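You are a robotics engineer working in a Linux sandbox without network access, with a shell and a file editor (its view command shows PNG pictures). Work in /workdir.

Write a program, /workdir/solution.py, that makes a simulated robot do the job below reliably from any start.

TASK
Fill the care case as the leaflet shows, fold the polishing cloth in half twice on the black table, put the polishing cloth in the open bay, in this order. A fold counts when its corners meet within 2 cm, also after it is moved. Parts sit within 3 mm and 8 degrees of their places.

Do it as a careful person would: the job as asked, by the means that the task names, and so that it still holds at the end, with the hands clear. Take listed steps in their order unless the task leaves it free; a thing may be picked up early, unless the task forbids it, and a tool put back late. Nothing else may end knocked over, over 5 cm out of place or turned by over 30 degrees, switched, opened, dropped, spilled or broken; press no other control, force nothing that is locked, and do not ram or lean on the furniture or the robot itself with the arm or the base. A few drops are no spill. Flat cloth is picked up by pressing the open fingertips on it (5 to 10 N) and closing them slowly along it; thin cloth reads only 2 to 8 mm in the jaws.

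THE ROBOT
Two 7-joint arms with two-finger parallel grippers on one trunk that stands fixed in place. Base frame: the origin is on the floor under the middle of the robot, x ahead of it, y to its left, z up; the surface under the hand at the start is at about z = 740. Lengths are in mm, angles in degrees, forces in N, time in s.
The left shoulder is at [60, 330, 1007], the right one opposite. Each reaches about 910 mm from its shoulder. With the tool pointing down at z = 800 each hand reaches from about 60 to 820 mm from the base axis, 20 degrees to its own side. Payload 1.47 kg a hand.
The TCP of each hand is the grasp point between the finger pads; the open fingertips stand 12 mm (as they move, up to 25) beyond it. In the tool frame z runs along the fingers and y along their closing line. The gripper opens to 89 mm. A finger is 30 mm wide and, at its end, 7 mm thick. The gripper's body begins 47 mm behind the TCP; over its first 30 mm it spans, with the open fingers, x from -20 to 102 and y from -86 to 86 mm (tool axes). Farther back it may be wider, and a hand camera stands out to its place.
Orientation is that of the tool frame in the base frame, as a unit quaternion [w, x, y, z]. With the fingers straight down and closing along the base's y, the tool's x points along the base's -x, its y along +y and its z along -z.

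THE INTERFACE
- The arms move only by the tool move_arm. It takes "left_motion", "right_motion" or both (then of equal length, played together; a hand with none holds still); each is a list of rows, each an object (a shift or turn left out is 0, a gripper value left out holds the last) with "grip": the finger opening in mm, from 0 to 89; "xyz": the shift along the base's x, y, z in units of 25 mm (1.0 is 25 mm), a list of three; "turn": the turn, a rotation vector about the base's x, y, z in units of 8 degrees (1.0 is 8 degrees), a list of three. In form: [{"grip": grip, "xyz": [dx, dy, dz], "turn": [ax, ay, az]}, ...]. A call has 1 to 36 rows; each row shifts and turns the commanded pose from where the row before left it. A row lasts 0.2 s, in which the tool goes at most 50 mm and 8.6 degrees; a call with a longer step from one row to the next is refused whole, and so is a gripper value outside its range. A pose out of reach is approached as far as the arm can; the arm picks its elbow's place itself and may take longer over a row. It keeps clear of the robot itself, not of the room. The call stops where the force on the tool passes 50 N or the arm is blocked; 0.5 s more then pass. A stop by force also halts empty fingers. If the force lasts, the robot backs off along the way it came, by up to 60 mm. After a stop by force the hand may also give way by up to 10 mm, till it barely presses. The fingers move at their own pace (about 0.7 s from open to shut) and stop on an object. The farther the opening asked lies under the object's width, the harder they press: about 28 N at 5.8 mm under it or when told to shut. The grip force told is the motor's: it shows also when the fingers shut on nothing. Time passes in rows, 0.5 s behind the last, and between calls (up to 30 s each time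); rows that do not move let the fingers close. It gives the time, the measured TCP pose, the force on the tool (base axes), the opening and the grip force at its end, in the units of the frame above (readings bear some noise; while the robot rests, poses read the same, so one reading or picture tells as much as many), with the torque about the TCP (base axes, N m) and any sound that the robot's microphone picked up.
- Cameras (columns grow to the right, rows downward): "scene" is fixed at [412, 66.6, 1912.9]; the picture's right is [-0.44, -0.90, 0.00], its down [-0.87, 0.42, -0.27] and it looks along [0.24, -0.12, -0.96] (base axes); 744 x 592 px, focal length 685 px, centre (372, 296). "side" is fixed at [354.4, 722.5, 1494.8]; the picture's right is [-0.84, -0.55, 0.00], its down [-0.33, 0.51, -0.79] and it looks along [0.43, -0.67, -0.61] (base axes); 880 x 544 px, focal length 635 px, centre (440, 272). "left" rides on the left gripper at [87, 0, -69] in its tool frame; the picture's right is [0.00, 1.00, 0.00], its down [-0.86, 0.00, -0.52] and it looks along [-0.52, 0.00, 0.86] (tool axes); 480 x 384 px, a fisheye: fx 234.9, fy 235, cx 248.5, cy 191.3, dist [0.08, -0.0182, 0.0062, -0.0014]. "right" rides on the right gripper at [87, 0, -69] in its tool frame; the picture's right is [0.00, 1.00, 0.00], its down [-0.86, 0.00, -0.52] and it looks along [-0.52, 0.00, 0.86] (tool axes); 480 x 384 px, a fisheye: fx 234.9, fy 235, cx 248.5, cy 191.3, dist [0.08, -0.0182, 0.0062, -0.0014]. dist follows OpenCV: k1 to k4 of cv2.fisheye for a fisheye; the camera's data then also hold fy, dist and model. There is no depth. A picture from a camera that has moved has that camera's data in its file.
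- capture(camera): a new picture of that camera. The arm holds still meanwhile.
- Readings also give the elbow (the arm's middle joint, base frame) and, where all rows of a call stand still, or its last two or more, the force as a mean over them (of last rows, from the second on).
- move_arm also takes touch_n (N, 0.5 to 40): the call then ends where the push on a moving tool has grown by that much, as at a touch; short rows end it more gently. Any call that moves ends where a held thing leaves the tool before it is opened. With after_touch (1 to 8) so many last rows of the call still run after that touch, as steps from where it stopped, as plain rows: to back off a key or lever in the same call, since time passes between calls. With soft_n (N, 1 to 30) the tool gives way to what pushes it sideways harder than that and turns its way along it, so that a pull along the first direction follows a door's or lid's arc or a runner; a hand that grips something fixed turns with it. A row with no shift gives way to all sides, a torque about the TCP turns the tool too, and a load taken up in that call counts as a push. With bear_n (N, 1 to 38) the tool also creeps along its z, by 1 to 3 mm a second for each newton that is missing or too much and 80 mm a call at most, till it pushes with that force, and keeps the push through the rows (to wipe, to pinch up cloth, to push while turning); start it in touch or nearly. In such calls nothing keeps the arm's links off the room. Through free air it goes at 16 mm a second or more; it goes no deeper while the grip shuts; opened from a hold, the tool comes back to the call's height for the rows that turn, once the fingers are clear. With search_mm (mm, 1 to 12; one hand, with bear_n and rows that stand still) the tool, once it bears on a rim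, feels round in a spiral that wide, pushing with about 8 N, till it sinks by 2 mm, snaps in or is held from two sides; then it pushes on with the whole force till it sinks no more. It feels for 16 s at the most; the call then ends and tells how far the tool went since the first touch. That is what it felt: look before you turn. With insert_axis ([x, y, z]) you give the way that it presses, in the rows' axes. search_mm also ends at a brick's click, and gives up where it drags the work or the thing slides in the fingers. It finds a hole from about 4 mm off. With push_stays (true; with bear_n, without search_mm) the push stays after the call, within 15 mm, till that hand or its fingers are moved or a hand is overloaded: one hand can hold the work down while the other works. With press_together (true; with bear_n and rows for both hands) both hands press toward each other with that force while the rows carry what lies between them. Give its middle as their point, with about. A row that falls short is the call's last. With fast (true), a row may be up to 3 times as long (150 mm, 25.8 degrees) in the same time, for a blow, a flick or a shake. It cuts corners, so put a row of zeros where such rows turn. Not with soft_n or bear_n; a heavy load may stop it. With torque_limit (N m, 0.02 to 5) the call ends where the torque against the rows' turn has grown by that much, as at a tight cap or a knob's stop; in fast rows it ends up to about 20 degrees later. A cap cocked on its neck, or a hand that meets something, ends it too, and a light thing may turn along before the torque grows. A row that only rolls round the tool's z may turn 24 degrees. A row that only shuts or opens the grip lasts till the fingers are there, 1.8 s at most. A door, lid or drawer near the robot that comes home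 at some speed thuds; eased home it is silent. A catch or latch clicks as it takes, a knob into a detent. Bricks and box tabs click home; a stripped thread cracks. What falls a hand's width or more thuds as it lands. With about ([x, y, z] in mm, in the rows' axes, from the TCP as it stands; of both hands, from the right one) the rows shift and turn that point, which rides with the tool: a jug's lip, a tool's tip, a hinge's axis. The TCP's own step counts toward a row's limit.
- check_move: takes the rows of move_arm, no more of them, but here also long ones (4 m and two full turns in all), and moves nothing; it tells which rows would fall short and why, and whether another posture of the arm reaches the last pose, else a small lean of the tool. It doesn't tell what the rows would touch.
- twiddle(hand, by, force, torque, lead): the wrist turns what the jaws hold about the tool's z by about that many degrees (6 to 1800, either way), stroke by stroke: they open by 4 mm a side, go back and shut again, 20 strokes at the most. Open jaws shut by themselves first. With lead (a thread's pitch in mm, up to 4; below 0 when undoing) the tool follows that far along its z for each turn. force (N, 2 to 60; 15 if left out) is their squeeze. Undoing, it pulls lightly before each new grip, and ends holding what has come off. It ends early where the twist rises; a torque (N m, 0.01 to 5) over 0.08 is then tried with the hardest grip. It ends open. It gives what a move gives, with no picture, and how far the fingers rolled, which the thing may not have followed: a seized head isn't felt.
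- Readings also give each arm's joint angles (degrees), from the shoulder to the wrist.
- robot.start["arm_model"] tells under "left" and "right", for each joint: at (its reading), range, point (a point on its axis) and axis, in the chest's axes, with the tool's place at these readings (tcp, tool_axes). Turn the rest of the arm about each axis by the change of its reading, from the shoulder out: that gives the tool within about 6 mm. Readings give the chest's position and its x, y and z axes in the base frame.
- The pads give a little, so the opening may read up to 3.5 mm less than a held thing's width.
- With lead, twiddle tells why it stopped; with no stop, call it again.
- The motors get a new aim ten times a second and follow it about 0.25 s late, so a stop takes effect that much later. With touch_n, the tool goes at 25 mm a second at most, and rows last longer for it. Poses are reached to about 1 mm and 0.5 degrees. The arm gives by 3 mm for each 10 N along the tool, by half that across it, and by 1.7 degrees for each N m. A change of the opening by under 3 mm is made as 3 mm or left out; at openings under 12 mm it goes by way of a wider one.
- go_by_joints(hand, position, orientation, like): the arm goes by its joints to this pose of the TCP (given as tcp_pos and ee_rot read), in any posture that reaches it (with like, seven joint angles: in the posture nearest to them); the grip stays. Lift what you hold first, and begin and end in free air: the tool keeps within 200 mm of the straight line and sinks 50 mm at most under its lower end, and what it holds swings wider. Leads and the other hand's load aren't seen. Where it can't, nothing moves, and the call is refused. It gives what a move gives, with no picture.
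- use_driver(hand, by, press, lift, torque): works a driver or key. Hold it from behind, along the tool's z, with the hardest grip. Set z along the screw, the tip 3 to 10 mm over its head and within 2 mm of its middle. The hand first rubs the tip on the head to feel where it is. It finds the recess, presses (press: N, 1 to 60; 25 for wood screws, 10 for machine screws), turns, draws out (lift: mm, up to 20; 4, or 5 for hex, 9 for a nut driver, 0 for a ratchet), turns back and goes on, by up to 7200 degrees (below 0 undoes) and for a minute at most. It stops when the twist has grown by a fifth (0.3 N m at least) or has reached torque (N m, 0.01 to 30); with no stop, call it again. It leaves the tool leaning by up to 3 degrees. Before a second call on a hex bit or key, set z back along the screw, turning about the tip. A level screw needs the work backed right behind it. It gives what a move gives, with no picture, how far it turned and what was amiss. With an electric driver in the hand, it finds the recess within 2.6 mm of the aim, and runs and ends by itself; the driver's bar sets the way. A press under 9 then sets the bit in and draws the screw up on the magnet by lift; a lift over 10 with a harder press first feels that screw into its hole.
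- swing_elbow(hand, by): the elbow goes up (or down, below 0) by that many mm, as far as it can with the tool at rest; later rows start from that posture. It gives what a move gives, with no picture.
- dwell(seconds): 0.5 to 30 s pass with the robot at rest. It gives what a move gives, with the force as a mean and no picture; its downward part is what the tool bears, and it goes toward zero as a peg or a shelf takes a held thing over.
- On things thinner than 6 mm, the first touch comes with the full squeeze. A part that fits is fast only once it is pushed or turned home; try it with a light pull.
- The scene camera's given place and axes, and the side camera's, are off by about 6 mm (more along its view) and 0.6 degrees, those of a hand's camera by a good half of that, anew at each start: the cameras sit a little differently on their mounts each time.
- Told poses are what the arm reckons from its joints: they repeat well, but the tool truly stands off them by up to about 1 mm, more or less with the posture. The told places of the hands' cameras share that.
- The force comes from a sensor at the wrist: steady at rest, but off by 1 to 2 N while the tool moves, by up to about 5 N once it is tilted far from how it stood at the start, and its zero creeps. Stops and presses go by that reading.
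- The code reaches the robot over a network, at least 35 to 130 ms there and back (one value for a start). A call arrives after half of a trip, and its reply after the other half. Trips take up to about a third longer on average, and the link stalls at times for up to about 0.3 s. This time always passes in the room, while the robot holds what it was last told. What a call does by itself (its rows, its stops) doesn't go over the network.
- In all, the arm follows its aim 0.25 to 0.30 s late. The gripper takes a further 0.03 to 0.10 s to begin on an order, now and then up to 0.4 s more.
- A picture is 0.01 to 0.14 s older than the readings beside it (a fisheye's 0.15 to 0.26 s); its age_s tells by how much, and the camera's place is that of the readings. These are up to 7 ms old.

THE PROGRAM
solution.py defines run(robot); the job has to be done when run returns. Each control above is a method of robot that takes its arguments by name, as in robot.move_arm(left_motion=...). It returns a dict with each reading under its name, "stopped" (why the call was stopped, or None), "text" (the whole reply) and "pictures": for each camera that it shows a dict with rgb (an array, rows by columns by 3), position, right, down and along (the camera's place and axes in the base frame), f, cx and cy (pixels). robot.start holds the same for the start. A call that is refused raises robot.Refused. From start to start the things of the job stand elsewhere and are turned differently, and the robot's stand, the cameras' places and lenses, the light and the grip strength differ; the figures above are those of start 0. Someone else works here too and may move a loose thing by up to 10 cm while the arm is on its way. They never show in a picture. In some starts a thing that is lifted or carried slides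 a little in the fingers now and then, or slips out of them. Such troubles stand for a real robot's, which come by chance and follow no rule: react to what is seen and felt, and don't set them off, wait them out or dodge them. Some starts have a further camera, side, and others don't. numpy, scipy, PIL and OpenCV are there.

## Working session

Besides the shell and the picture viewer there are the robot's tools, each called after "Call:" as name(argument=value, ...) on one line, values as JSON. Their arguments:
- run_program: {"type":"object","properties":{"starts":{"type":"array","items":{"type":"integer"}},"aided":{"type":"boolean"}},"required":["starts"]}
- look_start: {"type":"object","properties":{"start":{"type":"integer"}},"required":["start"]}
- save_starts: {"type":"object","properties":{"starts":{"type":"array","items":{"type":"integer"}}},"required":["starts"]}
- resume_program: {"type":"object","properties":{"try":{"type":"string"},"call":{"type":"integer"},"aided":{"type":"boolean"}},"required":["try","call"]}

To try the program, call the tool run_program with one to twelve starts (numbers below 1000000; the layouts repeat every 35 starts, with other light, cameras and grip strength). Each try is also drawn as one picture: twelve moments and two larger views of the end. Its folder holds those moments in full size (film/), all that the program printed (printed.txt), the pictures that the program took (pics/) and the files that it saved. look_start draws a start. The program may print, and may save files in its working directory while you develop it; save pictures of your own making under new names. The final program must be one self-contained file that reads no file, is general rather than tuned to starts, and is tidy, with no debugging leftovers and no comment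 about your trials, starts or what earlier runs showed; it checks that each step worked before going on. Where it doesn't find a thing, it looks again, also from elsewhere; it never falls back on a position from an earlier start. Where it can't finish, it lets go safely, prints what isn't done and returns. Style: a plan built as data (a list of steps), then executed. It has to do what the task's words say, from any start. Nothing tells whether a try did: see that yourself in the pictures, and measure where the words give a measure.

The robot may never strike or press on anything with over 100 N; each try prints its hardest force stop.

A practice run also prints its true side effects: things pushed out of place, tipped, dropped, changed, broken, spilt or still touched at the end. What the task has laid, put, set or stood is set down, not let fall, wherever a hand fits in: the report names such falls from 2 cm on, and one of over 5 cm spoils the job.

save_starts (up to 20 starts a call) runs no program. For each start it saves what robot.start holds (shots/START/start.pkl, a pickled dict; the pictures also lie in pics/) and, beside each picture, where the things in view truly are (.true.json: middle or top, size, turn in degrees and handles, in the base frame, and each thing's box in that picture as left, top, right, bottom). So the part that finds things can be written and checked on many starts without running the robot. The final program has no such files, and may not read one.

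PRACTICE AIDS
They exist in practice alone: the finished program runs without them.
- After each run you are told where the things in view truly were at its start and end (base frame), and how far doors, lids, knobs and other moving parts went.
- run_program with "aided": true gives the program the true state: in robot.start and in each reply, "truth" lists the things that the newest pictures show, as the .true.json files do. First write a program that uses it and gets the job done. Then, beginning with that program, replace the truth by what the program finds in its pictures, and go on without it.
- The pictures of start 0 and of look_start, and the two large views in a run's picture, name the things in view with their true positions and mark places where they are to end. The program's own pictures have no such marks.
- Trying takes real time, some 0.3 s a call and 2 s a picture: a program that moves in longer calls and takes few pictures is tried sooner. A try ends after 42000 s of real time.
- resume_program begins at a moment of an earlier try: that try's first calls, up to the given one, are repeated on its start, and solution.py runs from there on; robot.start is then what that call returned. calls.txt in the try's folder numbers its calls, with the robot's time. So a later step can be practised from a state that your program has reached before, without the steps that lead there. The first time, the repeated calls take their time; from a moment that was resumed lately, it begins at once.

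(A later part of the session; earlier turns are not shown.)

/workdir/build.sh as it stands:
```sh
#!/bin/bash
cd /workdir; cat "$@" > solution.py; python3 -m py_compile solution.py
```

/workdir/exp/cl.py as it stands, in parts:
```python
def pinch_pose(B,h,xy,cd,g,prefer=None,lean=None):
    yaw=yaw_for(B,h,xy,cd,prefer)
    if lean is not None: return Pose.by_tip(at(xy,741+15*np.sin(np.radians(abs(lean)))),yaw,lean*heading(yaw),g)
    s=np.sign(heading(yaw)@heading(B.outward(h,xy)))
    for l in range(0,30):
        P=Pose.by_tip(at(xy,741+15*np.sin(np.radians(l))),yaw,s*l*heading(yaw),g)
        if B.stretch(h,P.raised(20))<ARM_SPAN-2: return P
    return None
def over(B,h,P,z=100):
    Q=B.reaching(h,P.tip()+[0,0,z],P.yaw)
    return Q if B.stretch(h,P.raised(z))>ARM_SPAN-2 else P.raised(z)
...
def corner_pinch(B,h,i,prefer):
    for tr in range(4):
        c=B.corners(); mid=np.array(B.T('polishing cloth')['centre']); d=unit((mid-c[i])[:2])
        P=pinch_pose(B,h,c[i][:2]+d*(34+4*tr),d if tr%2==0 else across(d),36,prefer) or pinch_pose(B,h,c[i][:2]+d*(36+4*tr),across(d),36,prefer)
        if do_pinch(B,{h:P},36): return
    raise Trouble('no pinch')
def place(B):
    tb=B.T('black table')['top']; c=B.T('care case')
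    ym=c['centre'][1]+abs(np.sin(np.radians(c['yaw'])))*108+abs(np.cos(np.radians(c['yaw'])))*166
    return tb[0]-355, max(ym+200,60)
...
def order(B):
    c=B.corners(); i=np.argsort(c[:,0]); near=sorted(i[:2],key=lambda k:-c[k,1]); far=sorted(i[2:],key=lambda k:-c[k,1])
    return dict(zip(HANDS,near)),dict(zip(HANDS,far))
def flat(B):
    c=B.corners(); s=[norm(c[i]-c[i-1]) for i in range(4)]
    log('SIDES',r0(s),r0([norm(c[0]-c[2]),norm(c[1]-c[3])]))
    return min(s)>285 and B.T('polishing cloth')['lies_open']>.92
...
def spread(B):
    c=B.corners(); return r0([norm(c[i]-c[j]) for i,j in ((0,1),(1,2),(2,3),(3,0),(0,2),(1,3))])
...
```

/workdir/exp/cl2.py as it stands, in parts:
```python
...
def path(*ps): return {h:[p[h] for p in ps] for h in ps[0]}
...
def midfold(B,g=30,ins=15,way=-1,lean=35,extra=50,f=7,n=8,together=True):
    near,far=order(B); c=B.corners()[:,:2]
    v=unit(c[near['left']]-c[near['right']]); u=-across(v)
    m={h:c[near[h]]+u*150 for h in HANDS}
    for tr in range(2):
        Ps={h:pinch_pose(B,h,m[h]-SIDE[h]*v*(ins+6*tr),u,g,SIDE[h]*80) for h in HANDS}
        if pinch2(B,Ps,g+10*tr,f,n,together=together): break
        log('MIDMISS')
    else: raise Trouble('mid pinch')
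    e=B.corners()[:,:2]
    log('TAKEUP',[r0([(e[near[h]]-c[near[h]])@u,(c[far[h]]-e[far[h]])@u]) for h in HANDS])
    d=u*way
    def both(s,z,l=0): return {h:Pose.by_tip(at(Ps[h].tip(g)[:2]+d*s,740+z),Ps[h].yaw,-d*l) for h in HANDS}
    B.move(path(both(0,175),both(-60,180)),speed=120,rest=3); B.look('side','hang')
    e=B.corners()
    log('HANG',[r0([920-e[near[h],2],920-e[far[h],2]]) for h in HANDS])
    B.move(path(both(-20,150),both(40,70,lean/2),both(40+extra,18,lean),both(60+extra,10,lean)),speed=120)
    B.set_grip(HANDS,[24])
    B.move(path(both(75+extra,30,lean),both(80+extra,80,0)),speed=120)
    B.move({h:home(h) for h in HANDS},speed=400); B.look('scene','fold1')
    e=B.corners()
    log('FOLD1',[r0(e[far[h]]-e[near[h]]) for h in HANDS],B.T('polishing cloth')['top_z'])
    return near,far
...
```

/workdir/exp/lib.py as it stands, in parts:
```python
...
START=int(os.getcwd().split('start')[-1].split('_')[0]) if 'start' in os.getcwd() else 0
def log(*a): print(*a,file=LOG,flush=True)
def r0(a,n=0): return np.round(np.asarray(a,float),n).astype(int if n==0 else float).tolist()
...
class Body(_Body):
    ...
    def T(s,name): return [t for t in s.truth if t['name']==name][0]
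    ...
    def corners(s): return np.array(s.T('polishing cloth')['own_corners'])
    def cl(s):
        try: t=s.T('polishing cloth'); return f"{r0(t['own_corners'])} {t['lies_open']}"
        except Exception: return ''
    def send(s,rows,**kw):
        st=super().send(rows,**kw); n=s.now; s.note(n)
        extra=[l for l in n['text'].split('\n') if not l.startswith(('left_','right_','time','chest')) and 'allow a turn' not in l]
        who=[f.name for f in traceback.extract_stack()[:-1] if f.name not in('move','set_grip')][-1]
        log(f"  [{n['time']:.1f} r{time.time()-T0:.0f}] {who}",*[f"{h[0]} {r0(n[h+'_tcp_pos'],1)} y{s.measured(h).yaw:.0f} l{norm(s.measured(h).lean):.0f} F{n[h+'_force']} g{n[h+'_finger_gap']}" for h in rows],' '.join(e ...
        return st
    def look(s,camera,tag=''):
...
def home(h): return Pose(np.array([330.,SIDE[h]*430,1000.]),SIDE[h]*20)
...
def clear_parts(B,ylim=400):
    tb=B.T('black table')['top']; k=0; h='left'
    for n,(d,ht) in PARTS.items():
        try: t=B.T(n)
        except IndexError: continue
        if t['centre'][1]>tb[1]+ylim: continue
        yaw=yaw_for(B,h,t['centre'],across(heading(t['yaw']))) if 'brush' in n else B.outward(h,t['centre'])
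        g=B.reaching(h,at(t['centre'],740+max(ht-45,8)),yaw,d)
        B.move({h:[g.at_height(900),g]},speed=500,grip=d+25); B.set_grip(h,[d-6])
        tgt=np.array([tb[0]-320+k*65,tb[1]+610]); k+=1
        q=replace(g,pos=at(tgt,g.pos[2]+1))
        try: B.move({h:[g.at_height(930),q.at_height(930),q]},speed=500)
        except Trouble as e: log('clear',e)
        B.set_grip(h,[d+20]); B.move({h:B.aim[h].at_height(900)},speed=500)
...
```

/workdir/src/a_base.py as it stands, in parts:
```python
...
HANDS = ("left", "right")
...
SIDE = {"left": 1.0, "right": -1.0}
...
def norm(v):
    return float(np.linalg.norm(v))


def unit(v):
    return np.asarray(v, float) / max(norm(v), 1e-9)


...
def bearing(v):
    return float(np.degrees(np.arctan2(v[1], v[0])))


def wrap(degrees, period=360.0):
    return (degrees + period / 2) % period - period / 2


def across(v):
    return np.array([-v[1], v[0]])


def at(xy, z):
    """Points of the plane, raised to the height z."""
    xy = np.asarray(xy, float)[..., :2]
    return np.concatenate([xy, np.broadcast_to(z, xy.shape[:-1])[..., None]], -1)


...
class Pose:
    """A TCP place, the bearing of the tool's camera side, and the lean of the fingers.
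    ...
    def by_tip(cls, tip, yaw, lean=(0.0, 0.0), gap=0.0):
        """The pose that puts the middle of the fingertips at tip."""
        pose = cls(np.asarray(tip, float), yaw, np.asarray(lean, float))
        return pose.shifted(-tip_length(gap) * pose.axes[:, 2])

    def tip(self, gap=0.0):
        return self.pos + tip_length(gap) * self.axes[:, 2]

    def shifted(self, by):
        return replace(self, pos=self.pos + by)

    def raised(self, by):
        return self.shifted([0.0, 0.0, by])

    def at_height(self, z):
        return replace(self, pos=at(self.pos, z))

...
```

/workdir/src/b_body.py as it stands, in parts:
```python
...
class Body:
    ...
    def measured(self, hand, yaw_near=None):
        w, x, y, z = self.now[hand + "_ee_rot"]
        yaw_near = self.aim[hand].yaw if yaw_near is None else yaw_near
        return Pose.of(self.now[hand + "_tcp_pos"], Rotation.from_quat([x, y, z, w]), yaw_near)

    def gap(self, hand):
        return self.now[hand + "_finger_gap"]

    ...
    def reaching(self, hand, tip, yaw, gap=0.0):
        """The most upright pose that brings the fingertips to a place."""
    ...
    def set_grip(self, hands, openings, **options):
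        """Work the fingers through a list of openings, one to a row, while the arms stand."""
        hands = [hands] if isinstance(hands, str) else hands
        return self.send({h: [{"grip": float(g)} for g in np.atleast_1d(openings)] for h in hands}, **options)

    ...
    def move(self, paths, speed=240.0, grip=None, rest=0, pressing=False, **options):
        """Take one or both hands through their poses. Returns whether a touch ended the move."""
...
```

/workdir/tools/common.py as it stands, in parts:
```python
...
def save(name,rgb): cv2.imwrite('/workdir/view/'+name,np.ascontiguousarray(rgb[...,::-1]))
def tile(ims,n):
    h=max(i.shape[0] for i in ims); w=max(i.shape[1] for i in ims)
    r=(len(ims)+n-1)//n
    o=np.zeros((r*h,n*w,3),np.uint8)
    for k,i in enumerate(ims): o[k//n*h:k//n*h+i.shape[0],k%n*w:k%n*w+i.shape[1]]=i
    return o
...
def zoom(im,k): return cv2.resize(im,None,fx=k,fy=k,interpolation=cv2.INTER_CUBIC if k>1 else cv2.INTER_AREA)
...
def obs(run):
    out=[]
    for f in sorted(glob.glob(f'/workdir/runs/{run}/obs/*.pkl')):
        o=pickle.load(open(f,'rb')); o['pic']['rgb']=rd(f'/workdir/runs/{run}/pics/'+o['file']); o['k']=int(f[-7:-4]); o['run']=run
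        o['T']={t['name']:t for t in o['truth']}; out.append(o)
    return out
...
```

```bash
cd /workdir; sed -i 's/B.move({h:\[g.at_height(930),q.at_height(930),q\]},speed=500)/B.move({h:[g.at_height(880),q.at_height(880),q]},speed=240)/' exp/lib.py
cat > exp/e5.py <<'E'
def unpinch(B,hs,g,f=5):
    B.set_grip(hs,[0]*3+list(np.linspace(0,g,7)[1:]),bear_n=f)
def hang_lay(B,end):
    x0,Y=place(B)
    a,b=B.aim['left'].pos,B.aim['right'].pos
    w=norm((a-b)[:2]); turn=wrap(90-bearing(a-b))
    yaw={h:np.clip(B.aim[h].yaw+turn,-100 if h=='left' else -115,115 if h=='left' else 100) for h in HANDS}
    def both(x,z,w): return {h:B.reaching(h,[x,Y+SIDE[h]*w/2,z],yaw[h]) for h in HANDS}
    w=max(w-15,190)
    X=max(x0+60,330)
    B.move(path({h:B.reaching(h,B.aim[h].tip()+[-30,0,80],B.aim[h].yaw) for h in HANDS},both(X,1060,w)))
    B.move(both(X,1060,400),speed=25,touch_n=2.0)
    w=norm(B.aim['left'].tip()-B.aim['right'].tip())-3
    log('STRETCH',w,yaw)
    xs=max(x0-25,260)
    if end==0:
        B.move(path(both(xs,1050,w),both(xs+20,980,w),both(x0+215,790,w),both(x0+300,756,w)),speed=200)
        B.set_grip(HANDS,[30])
    else:
        B.move(path(both(xs,1050,w),both(xs+20,980,w),both(x0+215,800,w),both(x0+300,778,w),both(x0+275,746,w-30)),speed=200)
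        if end==1:
            B.move(both(x0+295,746,w),speed=60,pressing=True)
            unpinch(B,HANDS,40,4)
        else:
            unpinch(B,HANDS,30,4)
            B.send({h:[{'xyz':[.25,SIDE[h]*.17,0]}]*4 for h in HANDS},bear_n=3)
            for h in HANDS: B.aim[h]=B.measured(h)
    B.move({h:[over(B,h,B.aim[h],70),home(h)] for h in HANDS},speed=400); B.look('scene','laid')
    log('LAID',B.cl())
def flatten1(B,end):
    B.move({h:home(h) for h in HANDS},speed=500); B.look('scene')
    B.verbose=False; clear_parts(B,380); B.verbose=True
    corner_pinch(B,'left',2,0)
    c=B.corners()
    B.move({'left':B.reaching('left',at(c[3][:2]+[150,170],820),B.aim['left'].yaw+45)})
    corner_pinch(B,'right',3,-20)
    hang_lay(B,end)
    flat(B)
def press_close(B,h,P,g,f,n=10):
    B.move({h:P.raised(3)},speed=50,pressing=True,grip=g)
    B.set_grip(h,[g]*5+list(np.linspace(g,0,n+1)[1:])+[0,0],bear_n=f)
def drag_lay(B,tips,yaws,d,hang,start,drop=175,lean=35,tag=''):
    def both(s,z,l=0): return {h:Pose.by_tip(at(tips[h]+d*(s+start),740+z),yaws[h],-d*l) for h in tips}
    B.move(path({h:B.aim[h].at_height(764+hang+30) for h in tips},both(-40,hang+35)),speed=120,rest=3); B.look('side','hang'+tag)
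    log('HANG',r0(740+hang+35-B.corners()[:,2]))
    B.move(path(both(0,hang),both(90,60,lean/2),both(150,18,lean),both(drop,12,lean)),speed=120)
    B.set_grip(list(tips),[26])
    B.move(path(both(drop+25,16,lean),both(drop+45,45,lean),both(drop+45,90,0)),speed=120)
    B.move({h:home(h) for h in tips},speed=400); B.look('scene','fold'+tag)
def fold_1(B,g,f,off):
    near,far=order(B); c=B.corners()[:,:2]
    v=unit(c[near['left']]-c[near['right']]); u=-across(v)
    Ps={}
    for h in HANDS:
        e=unit(u+unit(c[far[h]]-c[near[h]]))
        Ps[h]=pinch_pose(B,h,c[near[h]]+e*(150+off)-SIDE[h]*v*16,u,g,SIDE[h]*80)
    B.move({h:[over(B,h,P,70),P.raised(25)] for h,P in Ps.items()},grip=g,speed=400)
    for h in HANDS: B.look(h,'hover1')
    B.move({h:P.raised(3) for h,P in Ps.items()},speed=50,pressing=True)
    B.set_grip(HANDS,[g]*5+list(np.linspace(g,0,11)[1:])+[0,0],bear_n=f)
    for h in HANDS:
        for tr in range(3):
            e=B.corners()[:,:2]; p=Ps[h].pos[:2]
            log('PINCH1',h,B.gap(h),r0([(p-e[near[h]])@u,(e[far[h]]-p)@u]))
            if 1.2<B.gap(h)<4 or tr==2: break
            if tr==0: B.look(h,'bad1')
            unpinch(B,h,g); B.move({h:Ps[h].raised(15)},speed=100)
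            e=B.corners()[:,:2]; Ps[h]=Ps[h].shifted(at(u*((e[near[h]]-p)@u+150),0))
            log('  after unpinch',r0([(p-e[near[h]])@u,(e[far[h]]-p)@u]))
            press_close(B,h,Ps[h],g,f)
        B.look(h,'pinched1')
    drag_lay(B,{h:Ps[h].tip(g)[:2] for h in HANDS},{h:Ps[h].yaw for h in HANDS},-u,135,-110,tag='1')
    e=B.corners()
    log('FOLD1',[r0(e[far[h]]-e[near[h]]) for h in HANDS],B.T('polishing cloth')['top_z'])
    return near,far
def fold_2(B,near,far,g,f,ins):
    h='left'; L=None
    for tr in range(4):
        c=B.corners()[:,:2]; L=(c[near['left']]+c[far['left']])/2; R=(c[near['right']]+c[far['right']])/2
        v=unit(L-R); u=-across(v); p=(L+R)/2-u*ins
        P=pinch_pose(B,h,p,v,g,0)
        if tr==0:
            B.move({h:[over(B,h,P,70),P.raised(25)]},grip=g,speed=400); B.look(h,'hover2')
        else: B.move({h:P.raised(15)},speed=100)
        press_close(B,h,P,g,f); e=B.corners()[:,:2]
        log('PINCH2',B.gap(h),r0([(e[k]-p)@v for k in (near['left'],far['left'],near['right'],far['right'])]))
        B.look(h,'pinched2')
        if 3.3<B.gap(h)<7 or tr==3: break
        unpinch(B,h,g); B.move({h:P.raised(15)},speed=100)
    drag_lay(B,{h:p},{h:P.yaw},v,135,-90,tag='2')
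    log('FOLD2',spread(B),B.cl(),B.T('polishing cloth')['top_z'])
    return u,v,p
def carry(B,u,v,p,g,ins):
    h='left'; m=B.corners()[:,:2].mean(0); q=m+v*(142-ins); q+=u*((p-q)@u)
    P=pinch_pose(B,h,q,v,g,0)
    B.move({h:[over(B,h,P,70),P.raised(25)]},grip=g,speed=400); B.look(h,'hover3')
    press_close(B,h,P,g,10); log('PINCH3',B.gap(h)); B.look(h,'pinched3')
    drag_lay(B,{h:q},{h:P.yaw},v,125,-150,tag='3',drop=160,lean=20)
    log('CARRY',spread(B),B.cl(),B.T('polishing cloth')['top_z'])
STARTS=[1,36,71,106,4,39,74,109,26,27,3,22]
def experiment(B):
    k=STARTS.index(START)
    flatten1(B,k%3)
    g,f=[(76,10),(38,13),(82,7),(76,15)][k%4]
    log('VAR',k,'end',k%3,g,f)
    near,far=fold_1(B,g,f,0)
    g,f=[(80,10),(80,16),(89,13)][k//4]
    u,v,p=fold_2(B,near,far,g,f,70)
    carry(B,u,v,p,[60,80][k%2],[15,25][k%2])
E
./build.sh src/a_base.py src/b_body.py exp/lib.py exp/cl.py exp/cl2.py exp/e5.py; python -c "import solution"; rm -f log.txt
cat > tools/sum.sh <<'E'
#!/bin/bash
# sum.sh RUN [pattern] : capitalised log lines per start
for d in $(ls -d /workdir/runs/$(printf %03d $1)_* | sort -t t -k3 -n); do echo "== ${d##*start}"; grep -h "${2:-^[A-Z]\{3,\}\|Trouble\|Error\|^clear\|^  after}" $d/log.txt | grep -v "^STRETCH\|^SIDES\|raise" | cut -c1-${W:-150}; done
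E
chmod +x tools/sum.sh
```

```text
(no output)
```

Call:
run_program(starts=[1,36,71,106,4,39,74,109,26,27,3,22], aided=true)

```text
start 1: the program ran to its end; ended at 32 s after 17 calls; force stops 0; side effects: none; picture: runs/010_start1/film.png
truly, at the start (base frame, mm): care case middle [668.0, -293.0, 760.0], turned 107.0 degrees; groove wash bottle middle [569.0, 278.0, 789.0], turned 128.0 degrees; stylus drops vial middle [530.0, 510.0, 770.0], turned -6.0 degrees; bubble level middle [627.0, 426.0, 756.0], turned 90.0 degrees; singles adapter middle [445.0, 291.0, 759.0], turned -22.0 degrees; tip putty pot middle [752.0, 194.0, 760.0], turned 25.0 degrees; groove brush middle [443.0, 471.0, 759.0], turned -10.0 degrees; polishing cloth middle [600.0, 55.0, 756.0], its own corners [[579.0, 166.0, 741.0], [599.0, 69.0, 741.0], [704.0, -52.0, 741.0], [492.0, 5.0, 741.0]], 30% lying open; black table top [750.0, -20.0, 740.0], turned -90.0 degrees; open bay top [727.0, -275.0, 748.0], turned 107.0 degrees
truly, at the end (base frame, mm): care case middle [668.0, -293.0, 760.0], turned 107.0 degrees; groove wash bottle middle [431.0, 590.0, 789.0], turned 128.0 degrees; stylus drops vial middle [530.0, 510.0, 770.0], turned -6.0 degrees; bubble level middle [627.0, 426.0, 756.0], turned 90.0 degrees; singles adapter middle [496.0, 590.0, 759.0], turned -21.0 degrees; tip putty pot middle [562.0, 592.0, 760.0], turned 23.0 degrees; groove brush middle [443.0, 471.0, 759.0], turned -10.0 degrees; polishing cloth middle [600.0, 55.0, 756.0], its own corners [[579.0, 166.0, 741.0], [599.0, 69.0, 741.0], [704.0, -52.0, 741.0], [492.0, 5.0, 741.0]], 30% lying open; black table top [750.0, -20.0, 740.0], turned -90.0 degrees; open bay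 top [727.0, -275.0, 748.0], turned 107.0 degrees

start 36: the program ran to its end; ended at 93 s after 41 calls; force stops 0; side effects: care cloth is still touched; picture: runs/010_start36/film.png
truly, at the start (base frame, mm): care case middle [668.0, -293.0, 760.0], turned 107.0 degrees; groove wash bottle middle [569.0, 278.0, 789.0], turned 128.0 degrees; stylus drops vial middle [530.0, 510.0, 770.0], turned -6.0 degrees; bubble level middle [627.0, 426.0, 756.0], turned 90.0 degrees; singles adapter middle [445.0, 291.0, 759.0], turned -22.0 degrees; tip putty pot middle [752.0, 194.0, 760.0], turned 25.0 degrees; groove brush middle [443.0, 471.0, 759.0], turned -10.0 degrees; polishing cloth middle [600.0, 55.0, 756.0], its own corners [[579.0, 166.0, 741.0], [599.0, 69.0, 741.0], [704.0, -52.0, 741.0], [492.0, 5.0, 741.0]], 30% lying open; black table top [750.0, -20.0, 740.0], turned -90.0 degrees; open bay top [727.0, -275.0, 748.0], turned 107.0 degrees
truly, at the end (base frame, mm): care case middle [668.0, -293.0, 760.0], turned 107.0 degrees; groove wash bottle middle [430.0, 590.0, 789.0], turned 128.0 degrees; stylus drops vial middle [530.0, 510.0, 770.0], turned -6.0 degrees; bubble level middle [627.0, 426.0, 756.0], turned 90.0 degrees; singles adapter middle [495.0, 590.0, 759.0], turned -21.0 degrees; tip putty pot middle [559.0, 590.0, 760.0], turned 24.0 degrees; groove brush middle [443.0, 471.0, 759.0], turned -10.0 degrees; polishing cloth middle [721.0, 33.0, 820.0], its own corners [[750.0, -119.0, 765.0], [696.0, 168.0, 743.0], [715.0, 176.0, 741.0], [739.0, -93.0, 763.0]], 14% lying open; black table top [750.0, -20.0, 740.0], turned -90.0 degrees; open bay top [727.0, -275.0, 748.0], turned 107.0 degrees; care kit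 leaflet middle [983.0, -17.0, 873.0], turned -91.0 degrees

start 71: the program ran to its end; ended at 111 s after 46 calls; force stops 0; side effects: care cloth is still touched; picture: runs/010_start71/film.png
truly, at the start (base frame, mm): care case middle [669.0, -293.0, 760.0], turned 107.0 degrees; groove wash bottle middle [569.0, 278.0, 789.0], turned 128.0 degrees; stylus drops vial middle [530.0, 510.0, 770.0], turned -6.0 degrees; bubble level middle [627.0, 426.0, 756.0], turned 90.0 degrees; singles adapter middle [445.0, 291.0, 759.0], turned -22.0 degrees; tip putty pot middle [752.0, 194.0, 760.0], turned 25.0 degrees; groove brush middle [443.0, 471.0, 759.0], turned -10.0 degrees; polishing cloth middle [600.0, 55.0, 756.0], its own corners [[579.0, 166.0, 741.0], [599.0, 69.0, 741.0], [704.0, -52.0, 741.0], [492.0, 5.0, 741.0]], 30% lying open; black table top [750.0, -20.0, 740.0], turned -90.0 degrees; open bay top [727.0, -274.0, 748.0], turned 107.0 degrees
truly, at the end (base frame, mm): care case middle [669.0, -293.0, 760.0], turned 107.0 degrees; groove wash bottle middle [430.0, 590.0, 789.0], turned 128.0 degrees; stylus drops vial middle [530.0, 510.0, 770.0], turned -6.0 degrees; bubble level middle [627.0, 426.0, 756.0], turned 90.0 degrees; singles adapter middle [496.0, 589.0, 759.0], turned -20.0 degrees; tip putty pot middle [559.0, 590.0, 760.0], turned 24.0 degrees; groove brush middle [443.0, 471.0, 759.0], turned -10.0 degrees; polishing cloth middle [718.0, 35.0, 865.0], its own corners [[736.0, -123.0, 816.0], [691.0, 162.0, 790.0], [729.0, 194.0, 801.0], [726.0, -99.0, 790.0]], 13% lying open; black table top [750.0, -20.0, 740.0], turned -90.0 degrees; open bay top [727.0, -274.0, 748.0], turned 107.0 degrees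; care kit leaflet middle [983.0, -17.0, 873.0], turned -91.0 degrees

start 106: the program ran to its end; ended at 109 s after 49 calls; force stops 0; side effects: care cloth is still touched; picture: runs/010_start106/film.png
truly, at the start (base frame, mm): care case middle [669.0, -293.0, 760.0], turned 107.0 degrees; groove wash bottle middle [569.0, 278.0, 789.0], turned 128.0 degrees; stylus drops vial middle [530.0, 510.0, 770.0], turned -6.0 degrees; bubble level middle [627.0, 426.0, 756.0], turned 90.0 degrees; singles adapter middle [445.0, 291.0, 759.0], turned -22.0 degrees; tip putty pot middle [752.0, 194.0, 760.0], turned 25.0 degrees; groove brush middle [443.0, 471.0, 759.0], turned -10.0 degrees; polishing cloth middle [600.0, 55.0, 756.0], its own corners [[579.0, 166.0, 741.0], [599.0, 69.0, 741.0], [704.0, -52.0, 741.0], [492.0, 5.0, 741.0]], 30% lying open; black table top [750.0, -20.0, 740.0], turned -90.0 degrees; open bay top [727.0, -274.0, 748.0], turned 107.0 degrees
truly, at the end (base frame, mm): care case middle [669.0, -293.0, 760.0], turned 107.0 degrees; groove wash bottle middle [430.0, 591.0, 789.0], turned 128.0 degrees; stylus drops vial middle [530.0, 510.0, 770.0], turned -6.0 degrees; bubble level middle [627.0, 426.0, 756.0], turned 90.0 degrees; singles adapter middle [448.0, 282.0, 759.0], turned -17.0 degrees; tip putty pot middle [559.0, 591.0, 760.0], turned 24.0 degrees; groove brush middle [443.0, 471.0, 759.0], turned -10.0 degrees; polishing cloth middle [732.0, 44.0, 856.0], its own corners [[727.0, -117.0, 795.0], [727.0, 170.0, 762.0], [751.0, 206.0, 837.0], [708.0, -65.0, 776.0]], 11% lying open; black table top [750.0, -20.0, 740.0], turned -90.0 degrees; open bay top [727.0, -274.0, 748.0], turned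 107.0 degrees; care kit leaflet middle [983.0, -17.0, 873.0], turned -91.0 degrees

start 4: the program ran to its end; ended at 247 s after 102 calls; force stops 0; side effects: none; picture: runs/010_start4/film.png
truly, at the start (base frame, mm): care case middle [553.0, -411.0, 760.0], turned 54.0 degrees; groove wash bottle middle [396.0, 152.0, 789.0], turned 54.0 degrees; stylus drops vial middle [419.0, 318.0, 770.0], turned -127.0 degrees; bubble level middle [356.0, -14.0, 756.0], turned 114.0 degrees; singles adapter middle [640.0, 108.0, 759.0], turned -142.0 degrees; tip putty pot middle [377.0, 381.0, 760.0], turned 174.0 degrees; groove brush middle [574.0, 203.0, 759.0], turned -36.0 degrees; polishing cloth middle [500.0, 5.0, 756.0], its own corners [[479.0, 116.0, 741.0], [499.0, 19.0, 741.0], [604.0, -102.0, 741.0], [392.0, -45.0, 741.0]], 30% lying open; black table top [650.0, -70.0, 740.0], turned -90.0 degrees; open bay top [603.0, -447.0, 748.0], turned 54.0 degrees
truly, at the end (base frame, mm): care case middle [553.0, -411.0, 760.0], turned 54.0 degrees; groove wash bottle middle [330.0, 540.0, 789.0], turned 53.0 degrees; stylus drops vial middle [419.0, 318.0, 770.0], turned -127.0 degrees; bubble level middle [396.0, 540.0, 756.0], turned 114.0 degrees; singles adapter middle [501.0, 397.0, 759.0], turned -148.0 degrees; tip putty pot middle [377.0, 381.0, 760.0], turned 174.0 degrees; groove brush middle [525.0, 541.0, 759.0], turned -36.0 degrees; polishing cloth middle [466.0, 138.0, 747.0], its own corners [[587.0, 131.0, 741.0], [539.0, 63.0, 741.0], [548.0, 95.0, 741.0], [515.0, 76.0, 747.0]], 28% lying open; black table top [650.0, -70.0, 740.0], turned -90.0 degrees; open bay top [603.0, -447.0, 748.0], turned 54.0 degrees

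start 39: the program ran to its end; ended at 134 s after 56 calls; force stops 0; side effects: care cloth is still touched; picture: runs/010_start39/film.png
truly, at the start (base frame, mm): care case middle [553.0, -411.0, 760.0], turned 54.0 degrees; groove wash bottle middle [396.0, 152.0, 789.0], turned 54.0 degrees; stylus drops vial middle [419.0, 318.0, 770.0], turned -127.0 degrees; bubble level middle [356.0, -14.0, 756.0], turned 114.0 degrees; singles adapter middle [640.0, 108.0, 759.0], turned -142.0 degrees; tip putty pot middle [376.0, 382.0, 760.0], turned 174.0 degrees; groove brush middle [574.0, 203.0, 759.0], turned -36.0 degrees; polishing cloth middle [500.0, 5.0, 756.0], its own corners [[479.0, 116.0, 741.0], [499.0, 19.0, 741.0], [604.0, -102.0, 741.0], [392.0, -45.0, 741.0]], 30% lying open; black table top [650.0, -70.0, 740.0], turned -90.0 degrees; open bay top [603.0, -447.0, 748.0], turned 54.0 degrees
truly, at the end (base frame, mm): care case middle [553.0, -411.0, 760.0], turned 54.0 degrees; groove wash bottle middle [330.0, 541.0, 789.0], turned 53.0 degrees; stylus drops vial middle [419.0, 318.0, 770.0], turned -127.0 degrees; bubble level middle [396.0, 540.0, 756.0], turned 114.0 degrees; singles adapter middle [460.0, 541.0, 759.0], turned -143.0 degrees; tip putty pot middle [376.0, 382.0, 760.0], turned 174.0 degrees; groove brush middle [525.0, 540.0, 759.0], turned -36.0 degrees; polishing cloth middle [641.0, 47.0, 830.0], its own corners [[646.0, -101.0, 757.0], [628.0, 190.0, 757.0], [644.0, 196.0, 762.0], [648.0, -99.0, 760.0]], 8% lying open; black table top [650.0, -70.0, 740.0], turned -90.0 degrees; open bay top [603.0, -447.0, 748.0], turned 54.0 degrees; care kit leaflet middle [873.0, 38.0, 873.0], turned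 -96.0 degrees

start 74: the program ran to its end; ended at 241 s after 101 calls; force stops 0; side effects: none; picture: runs/010_start74/film.png
truly, at the start (base frame, mm): care case middle [553.0, -411.0, 760.0], turned 54.0 degrees; groove wash bottle middle [396.0, 152.0, 789.0], turned 54.0 degrees; stylus drops vial middle [419.0, 318.0, 770.0], turned -127.0 degrees; bubble level middle [356.0, -14.0, 756.0], turned 114.0 degrees; singles adapter middle [640.0, 108.0, 759.0], turned -142.0 degrees; tip putty pot middle [377.0, 381.0, 760.0], turned 174.0 degrees; groove brush middle [574.0, 203.0, 759.0], turned -36.0 degrees; polishing cloth middle [500.0, 5.0, 756.0], its own corners [[479.0, 116.0, 741.0], [499.0, 19.0, 741.0], [604.0, -102.0, 741.0], [392.0, -45.0, 741.0]], 30% lying open; black table top [650.0, -70.0, 740.0], turned -90.0 degrees; open bay top [603.0, -447.0, 748.0], turned 54.0 degrees
truly, at the end (base frame, mm): care case middle [553.0, -411.0, 760.0], turned 54.0 degrees; groove wash bottle middle [331.0, 541.0, 789.0], turned 53.0 degrees; stylus drops vial middle [419.0, 318.0, 770.0], turned -127.0 degrees; bubble level middle [396.0, 540.0, 756.0], turned 114.0 degrees; singles adapter middle [460.0, 541.0, 759.0], turned -143.0 degrees; tip putty pot middle [377.0, 381.0, 760.0], turned 174.0 degrees; groove brush middle [525.0, 541.0, 759.0], turned -36.0 degrees; polishing cloth middle [472.0, 100.0, 759.0], its own corners [[515.0, 65.0, 741.0], [475.0, 100.0, 741.0], [553.0, 92.0, 758.0], [472.0, 50.0, 781.0]], 21% lying open; black table top [650.0, -70.0, 740.0], turned -90.0 degrees; open bay top [603.0, -447.0, 748.0], turned 54.0 degrees

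start 109: the program ran to its end; ended at 233 s after 100 calls; force stops 0; side effects: none; picture: runs/010_start109/film.png
truly, at the start (base frame, mm): care case middle [553.0, -411.0, 760.0], turned 54.0 degrees; groove wash bottle middle [396.0, 152.0, 789.0], turned 54.0 degrees; stylus drops vial middle [419.0, 318.0, 770.0], turned -127.0 degrees; bubble level middle [356.0, -14.0, 756.0], turned 114.0 degrees; singles adapter middle [640.0, 108.0, 759.0], turned -142.0 degrees; tip putty pot middle [377.0, 381.0, 760.0], turned 174.0 degrees; groove brush middle [574.0, 203.0, 759.0], turned -36.0 degrees; polishing cloth middle [500.0, 5.0, 756.0], its own corners [[479.0, 116.0, 741.0], [499.0, 19.0, 741.0], [604.0, -102.0, 741.0], [392.0, -45.0, 741.0]], 30% lying open; black table top [650.0, -70.0, 740.0], turned -90.0 degrees; open bay top [603.0, -447.0, 748.0], turned 54.0 degrees; care kit leaflet middle [873.0, 38.0, 873.0], turned -96.0 degrees
truly, at the end (base frame, mm): care case middle [553.0, -411.0, 760.0], turned 54.0 degrees; groove wash bottle middle [329.0, 542.0, 789.0], turned 51.0 degrees; stylus drops vial middle [419.0, 318.0, 770.0], turned -127.0 degrees; bubble level middle [344.0, -31.0, 756.0], turned 117.0 degrees; singles adapter middle [460.0, 540.0, 759.0], turned -143.0 degrees; tip putty pot middle [377.0, 381.0, 760.0], turned 174.0 degrees; groove brush middle [548.0, 351.0, 753.0], turned -39.0 degrees; polishing cloth middle [512.0, 117.0, 751.0], its own corners [[574.0, 20.0, 741.0], [561.0, 23.0, 741.0], [573.0, 87.0, 741.0], [526.0, 44.0, 752.0]], 24% lying open; black table top [650.0, -70.0, 740.0], turned -90.0 degrees; open bay top [603.0, -447.0, 748.0], turned 54.0 degrees

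start 26: the program ran to its end; ended at 63 s after 32 calls; force stops 0; side effects: none; picture: runs/010_start26/film.png
truly, at the start (base frame, mm): care case middle [670.0, -384.0, 760.0], turned -116.0 degrees; groove wash bottle middle [718.0, 148.0, 789.0], turned 94.0 degrees; stylus drops vial middle [777.0, 255.0, 770.0], turned 115.0 degrees; bubble level middle [545.0, 139.0, 756.0], turned -108.0 degrees; singles adapter middle [701.0, 254.0, 759.0], turned -4.0 degrees; tip putty pot middle [564.0, 263.0, 760.0], turned -17.0 degrees; groove brush middle [469.0, 27.0, 759.0], turned -136.0 degrees; polishing cloth middle [600.0, 5.0, 756.0], its own corners [[579.0, 116.0, 741.0], [599.0, 19.0, 741.0], [704.0, -102.0, 741.0], [492.0, -45.0, 741.0]], 30% lying open; black table top [750.0, -70.0, 740.0], turned -90.0 degrees; open bay top [615.0, -357.0, 748.0], turned -116.0 degrees
truly, at the end (base frame, mm): care case middle [670.0, -384.0, 760.0], turned -116.0 degrees; groove wash bottle middle [430.0, 540.0, 789.0], turned 93.0 degrees; stylus drops vial middle [498.0, 539.0, 770.0], turned 117.0 degrees; bubble level middle [561.0, 540.0, 756.0], turned -107.0 degrees; singles adapter middle [625.0, 541.0, 759.0], turned -3.0 degrees; tip putty pot middle [689.0, 541.0, 760.0], turned -18.0 degrees; groove brush middle [746.0, 528.0, 759.0], turned -120.0 degrees; polishing cloth middle [600.0, 5.0, 756.0], its own corners [[579.0, 116.0, 741.0], [599.0, 19.0, 741.0], [704.0, -102.0, 741.0], [492.0, -45.0, 741.0]], 30% lying open; black table top [750.0, -70.0, 740.0], turned -90.0 degrees; open bay top [615.0, -357.0, 748.0], turned -116.0 degrees

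start 27: the program ran to its end; ended at 59 s after 32 calls; force stops 0; side effects: none; picture: runs/010_start27/film.png
truly, at the start (base frame, mm): care case middle [667.0, -274.0, 760.0], turned -9.0 degrees; groove wash bottle middle [529.0, 245.0, 789.0], turned -102.0 degrees; stylus drops vial middle [664.0, 399.0, 770.0], turned -89.0 degrees; bubble level middle [556.0, 338.0, 756.0], turned 89.0 degrees; singles adapter middle [811.0, 239.0, 759.0], turned 91.0 degrees; tip putty pot middle [519.0, 392.0, 760.0], turned 180.0 degrees; groove brush middle [748.0, 360.0, 759.0], turned 147.0 degrees; polishing cloth middle [600.0, 105.0, 756.0], its own corners [[579.0, 216.0, 741.0], [599.0, 119.0, 741.0], [704.0, -2.0, 741.0], [492.0, 55.0, 741.0]], 30% lying open; black table top [750.0, 30.0, 740.0], turned -90.0 degrees; open bay top [658.0, -335.0, 748.0], turned -9.0 degrees
truly, at the end (base frame, mm): care case middle [667.0, -274.0, 760.0], turned -9.0 degrees; groove wash bottle middle [431.0, 640.0, 789.0], turned -102.0 degrees; stylus drops vial middle [494.0, 640.0, 770.0], turned -90.0 degrees; bubble level middle [559.0, 640.0, 756.0], turned 89.0 degrees; singles adapter middle [796.0, 226.0, 759.0], turned 94.0 degrees; tip putty pot middle [690.0, 639.0, 760.0], turned 178.0 degrees; groove brush middle [755.0, 516.0, 759.0], turned 148.0 degrees; polishing cloth middle [600.0, 105.0, 756.0], its own corners [[579.0, 216.0, 741.0], [599.0, 119.0, 741.0], [704.0, -2.0, 741.0], [492.0, 55.0, 741.0]], 30% lying open; black table top [750.0, 30.0, 740.0], turned -90.0 degrees; open bay top [658.0, -335.0, 748.0], turned -9.0 degrees; care kit leaflet middle [968.0, 139.0, 873.0], turned -90.0 degrees

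start 3: the program ran to its end; ended at 148 s after 60 calls; force stops 0; side effects: care cloth is still touched; picture: runs/010_start3/film.png
truly, at the start (base frame, mm): care case middle [523.0, -184.0, 760.0], turned -2.0 degrees; groove wash bottle middle [438.0, 592.0, 789.0], turned -61.0 degrees; stylus drops vial middle [383.0, 299.0, 770.0], turned -146.0 degrees; bubble level middle [541.0, 310.0, 756.0], turned -108.0 degrees; singles adapter middle [752.0, 386.0, 759.0], turned 17.0 degrees; tip putty pot middle [669.0, 584.0, 760.0], turned -111.0 degrees; groove brush middle [492.0, 412.0, 759.0], turned 31.0 degrees; polishing cloth middle [500.0, 155.0, 756.0], its own corners [[479.0, 266.0, 741.0], [499.0, 169.0, 741.0], [604.0, 48.0, 741.0], [392.0, 105.0, 741.0]], 30% lying open; black table top [650.0, 80.0, 740.0], turned -90.0 degrees; open bay top [521.0, -244.0, 748.0], turned -2.0 degrees; care kit leaflet middle [801.0, 107.0, 873.0], turned -101.0 degrees
truly, at the end (base frame, mm): care case middle [523.0, -184.0, 760.0], turned -2.0 degrees; groove wash bottle middle [438.0, 592.0, 789.0], turned -61.0 degrees; stylus drops vial middle [330.0, 688.0, 770.0], turned -147.0 degrees; bubble level middle [396.0, 689.0, 756.0], turned -106.0 degrees; singles adapter middle [460.0, 689.0, 759.0], turned 16.0 degrees; tip putty pot middle [669.0, 584.0, 760.0], turned -111.0 degrees; groove brush middle [526.0, 689.0, 759.0], turned 31.0 degrees; polishing cloth middle [649.0, 162.0, 870.0], its own corners [[660.0, 18.0, 802.0], [628.0, 309.0, 804.0], [652.0, 290.0, 773.0], [652.0, 20.0, 837.0]], 11% lying open; black table top [650.0, 80.0, 740.0], turned -90.0 degrees; open bay top [521.0, -244.0, 748.0], turned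 -2.0 degrees; care kit leaflet middle [801.0, 107.0, 873.0], turned -101.0 degrees

start 22: the program ran to its end; ended at 268 s after 111 calls; force stops 0; side effects: none; picture: runs/010_start22/film.png
truly, at the start (base frame, mm): care case middle [528.0, -340.0, 760.0], turned 113.0 degrees; groove wash bottle middle [385.0, 226.0, 789.0], turned 29.0 degrees; stylus drops vial middle [692.0, 294.0, 770.0], turned 89.0 degrees; bubble level middle [576.0, 281.0, 756.0], turned -16.0 degrees; singles adapter middle [348.0, 297.0, 759.0], turned 142.0 degrees; tip putty pot middle [585.0, 475.0, 760.0], turned 130.0 degrees; groove brush middle [728.0, 120.0, 759.0], turned -16.0 degrees; polishing cloth middle [500.0, 5.0, 756.0], its own corners [[479.0, 116.0, 741.0], [499.0, 19.0, 741.0], [604.0, -102.0, 741.0], [392.0, -45.0, 741.0]], 30% lying open; black table top [650.0, -70.0, 740.0], turned -90.0 degrees; open bay top [584.0, -316.0, 748.0], turned 113.0 degrees; care kit leaflet middle [857.0, -135.0, 873.0], turned -93.0 degrees
truly, at the end (base frame, mm): care case middle [528.0, -340.0, 760.0], turned 113.0 degrees; groove wash bottle middle [329.0, 540.0, 789.0], turned 29.0 degrees; stylus drops vial middle [395.0, 540.0, 770.0], turned 90.0 degrees; bubble level middle [460.0, 540.0, 756.0], turned -16.0 degrees; singles adapter middle [525.0, 540.0, 759.0], turned 140.0 degrees; tip putty pot middle [585.0, 475.0, 760.0], turned 130.0 degrees; groove brush middle [589.0, 541.0, 759.0], turned -16.0 degrees; polishing cloth middle [502.0, 131.0, 751.0], its own corners [[600.0, 57.0, 741.0], [586.0, 69.0, 741.0], [555.0, 74.0, 741.0], [537.0, 81.0, 747.0]], 26% lying open; black table top [650.0, -70.0, 740.0], turned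 -90.0 degrees; open bay top [584.0, -316.0, 748.0], turned 113.0 degrees
```

```bash
cd /workdir; tools/sum.sh 10
```

```text
== 1
== 3
== 4
== 22
== 26
== 27
== 36
== 39
== 71
== 74
== 106
== 109grep: Unmatched \{
grep: Unmatched \{
grep: Unmatched \{
grep: Unmatched \{
grep: Unmatched \{
grep: Unmatched \{
grep: Unmatched \{
grep: Unmatched \{
grep: Unmatched \{
grep: Unmatched \{
grep: Unmatched \{
grep: Unmatched \{
```

```bash
cd /workdir; cat > tools/sum.sh <<'E'
#!/bin/bash
# sum.sh RUN [pattern] : capitalised log lines per start
P='^[A-Z]{3}|Trouble|Error|^clear|^  after'; [ -n "$2" ] && P="$2"
for d in $(ls -d /workdir/runs/$(printf %03d $1)_* | sort -t t -k3 -n); do echo "== ${d##*start}"; grep -hE "$P" $d/log.txt | grep -v "^STRETCH\|^SIDES\|raise" | cut -c1-${W:-130}; done
E
tools/sum.sh 10 | sed 's/, /,/g'
```

```text
== 1
clear the left arm fell short of its aim
<run_path>.Trouble: the left arm fell short of its aim
== 3
LAID [[346,-8,741],[325,286,744],[622,316,741],[629,24,741]] 0.95
VAR 10 end 1 82 7
PINCH1 left 7.5 [111,132]
  after unpinch [134,138]
PINCH1 left 2.7 [105,107]
PINCH1 right 8.1 [117,129]
  after unpinch [140,134]
PINCH1 right 12.0 [115,103]
  after unpinch [134,114]
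PINCH1 right 12.3 [112,74]
<run_path>.Trouble: the right arm fell short of its aim
== 4
clear stopped in row 13 (left hand): the held thing left the tool; the commanded pose is now the measured one
LAID [[343,-126,741],[324,169,744],[623,193,741],[618,-93,741]] 0.95
VAR 4 end 1 76 10
PINCH1 left 11.2 [118,130]
  after unpinch [138,140]
PINCH1 left 3.6 [113,108]
PINCH1 right 4.8 [115,126]
  after unpinch [134,140]
PINCH1 right 4.3 [125,93]
  after unpinch [127,116]
PINCH1 right 4.8 [132,65]
HANG [143,120,110,59]
FOLD1 [[9,-25,5],[-72,-39,1]] 765.0
PINCH2 8.0 [124,96,-101,-126]
PINCH2 8.0 [110,82,-90,-114]
PINCH2 4.1 [97,71,-84,-97]
HANG [76,108,75,99]
FOLD2 [66,48,57,78,38,21] [[583,62,741],[524,33,741],[547,75,741],[512,34,758]] 0.26 774.0
PINCH3 7.1
HANG [67,134,106,105]
CARRY [83,33,39,91,53,28] [[587,131,741],[539,63,741],[548,95,741],[515,76,747]] 0.28 776.0
== 22
LAID [[345,-134,741],[325,159,744],[627,188,741],[612,-104,741]] 0.95
VAR 11 end 2 76 15
PINCH1 left 8.7 [115,128]
  after unpinch [142,130]
PINCH1 left 8.1 [121,116]
  after unpinch [124,120]
PINCH1 left 4.5 [134,77]
PINCH1 right 11.2 [115,132]
  after unpinch [134,139]
PINCH1 right 6.7 [111,97]
  after unpinch [124,117]
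PINCH1 right 8.1 [111,68]
HANG [131,146,113,61]
FOLD1 [[-31,-7,4],[-70,-2,4]] 767.0
PINCH2 8.7 [113,104,-121,-107]
PINCH2 12.0 [105,94,-113,-88]
PINCH2 3.6 [88,79,-96,-72]
HANG [104,90,80,65]
FOLD2 [19,32,17,64,50,47] [[595,13,741],[583,28,741],[554,42,741],[539,43,748]] 0.27 784.0
PINCH3 6.7
HANG [103,90,87,69]
CARRY [18,31,20,68,48,51] [[600,57,741],[586,69,741],[555,74,741],[537,81,747]] 0.26 783.0
== 26
clear the left arm fell short of its aim
<run_path>.Trouble: the left arm fell short of its aim
== 27
clear stopped in row 5 (left hand): the held thing left the tool; the commanded pose is now the measured one
clear the left arm fell short of its aim
<run_path>.Trouble: the left arm fell short of its aim
== 36
LAID [[440,-125,741],[421,169,744],[720,193,742],[722,-92,741]] 0.95
VAR 1 end 1 38 13
PINCH1 left 1.5 [132,148]
PINCH1 right 3.2 [131,144]
<run_path>.Trouble: the left arm fell short of its aim
== 39
LAID [[338,-100,741],[339,194,743],[637,193,741],[620,-98,741]] 0.95
VAR 5 end 2 38 13
PINCH1 left 1.1 [133,144]
  after unpinch [149,143]
PINCH1 left 2.4 [133,142]
PINCH1 right 0.0 [134,138]
  after unpinch [145,138]
PINCH1 right 2.9 [137,133]
<run_path>.Trouble: the left arm fell short of its aim
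== 71
LAID [[438,-125,741],[424,169,744],[723,195,741],[717,-96,741]] 0.97
VAR 2 end 2 82 7
PINCH1 left 5.9 [116,126]
  after unpinch [135,132]
PINCH1 left 2.8 [123,84]
PINCH1 right 2.8 [96,126]
<run_path>.Trouble: the left arm fell short of its aim
== 74
LAID [[328,-109,741],[328,185,743],[597,186,741],[635,-96,741]] 0.96
VAR 6 end 0 82 7
PINCH1 left 8.2 [109,127]
  after unpinch [132,133]
PINCH1 left 3.1 [104,96]
PINCH1 right 8.8 [115,127]
  after unpinch [140,143]
PINCH1 right 6.5 [110,101]
  after unpinch [136,122]
PINCH1 right 6.5 [113,77]
HANG [136,103,121,69]
FOLD1 [[22,-26,-1],[-66,-16,1]] 759.0
PINCH2 9.2 [131,103,-104,-116]
PINCH2 8.2 [108,78,-86,-105]
PINCH2 5.1 [101,69,-87,-98]
HANG [88,107,68,106]
FOLD2 [40,59,78,69,47,29] [[587,53,741],[550,37,741],[565,94,741],[523,29,747]] 0.27 777.0
PINCH3 8.2
HANG [159,159,127,134]
CARRY [53,80,94,61,50,64] [[515,65,741],[475,100,741],[553,92,758],[472,50,781]] 0.21 791.0
== 106
clear stopped in row 5 (left hand): the held thing left the tool; the commanded pose is now the measured one
LAID [[437,-117,741],[429,176,744],[698,186,741],[702,-88,741]] 0.93
VAR 3 end 0 76 15
PINCH1 left 7.9 [114,131]
  after unpinch [124,154]
PINCH1 left 11.6 [145,100]
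  after unpinch [143,120]
PINCH1 left 3.6 [131,77]
PINCH1 right 3.6 [111,120]
<run_path>.Trouble: the left arm fell short of its aim
== 109
clear stopped in row 4 (left hand): the held thing left the tool; the commanded pose is now the measured one
clear stopped in row 8 (left hand): the held thing left the tool; the commanded pose is now the measured one
LAID [[328,-91,741],[324,177,743],[625,193,741],[625,-102,741]] 0.92
VAR 7 end 1 76 15
PINCH1 left 7.2 [114,128]
  after unpinch [124,129]
PINCH1 left 8.0 [128,85]
  after unpinch [127,110]
PINCH1 left 3.4 [129,83]
PINCH1 right 11.0 [115,132]
  after unpinch [117,148]
PINCH1 right 8.4 [132,94]
  after unpinch [144,120]
PINCH1 right 9.9 [123,75]
HANG [129,148,115,69]
FOLD1 [[-30,-7,2],[-68,14,4]] 768.0
PINCH2 8.4 [121,99,-126,-116]
PINCH2 6.1 [122,90,-107,-112]
HANG [139,141,81,113]
FOLD2 [16,94,85,46,96,31] [[552,-27,743],[537,-21,741],[569,67,741],[516,1,747]] 0.25 776.0
PINCH3 5.7
HANG [111,113,63,84]
CARRY [13,65,65,55,67,42] [[574,20,741],[561,23,741],[573,87,741],[526,44,752]] 0.24 782.0
```

```bash
cd /workdir
python - <<'E'
import re,glob,numpy as np
for n in ('005','006','009','010'):
    D=[]
    for f in glob.glob(f'runs/{n}_*/log.txt'):
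        for l in open(f):
            m=re.search(r'(\[\[-?\d+, -?\d+, \d+\](, \[-?\d+, -?\d+, \d+\]){3}\]) (0\.\d+|1\.0)',l)
            if m:
                c=np.array(eval(m.group(1)),float)
                if float(m.group(3))>.85: D.append([np.linalg.norm(c[i]-c[j]) for i,j in ((0,1),(1,2),(2,3),(3,0),(0,2),(1,3))])
    D=np.array(D); print(n,len(D),np.percentile(D,[50,90,100],axis=0).round().tolist())
E
grep -h "STRETCH" runs/010*/log.txt | cut -c1-100|head -4
python - <<'E'
import sys; sys.path.insert(0,'/workdir/tools')
from common import *
O=obs('010_start36'); ims=[zoom(o['pic']['rgb'],1.25) for o in O if o['tag'] in('hover1','pinched1')]
save('a.png',tile(ims,2))
E
```

```text
STRETCH 255.5 {'left': np.float64(95.60951165459272), 'right': np.float64(11.51752842585313)}
STRETCH 257.4 {'left': np.float64(93.87829015569065), 'right': np.float64(12.060915071194586)}
STRETCH 257.7 {'left': np.float64(96.33286561832517), 'right': np.float64(11.834205391499012)}
STRETCH 254.5 {'left': np.float64(94.55123059484234), 'right': np.float64(12.020933674861453)}Traceback (most recent call last):
  File "<stdin>", line 10, in <module>
    return _quantile_unchecked(
        a, q, axis, out, overwrite_input, method, keepdims, weights)
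    return _ureduce(a,
                    func=_quantile_ureduce_func,
    ...<5 lines>...
                    overwrite_input=overwrite_input,
                    method=method)
    r = func(a, **kwargs)
    result = _quantile(arr,
                       quantiles=q,
    ...<2 lines>...
                       out=out,
                       weights=wgt)
    slices_having_nans = np.isnan(arr[-1, ...])
                                  ~~~^^^^^^^^^
IndexError: index -1 is out of bounds for axis 0 with size 0
```

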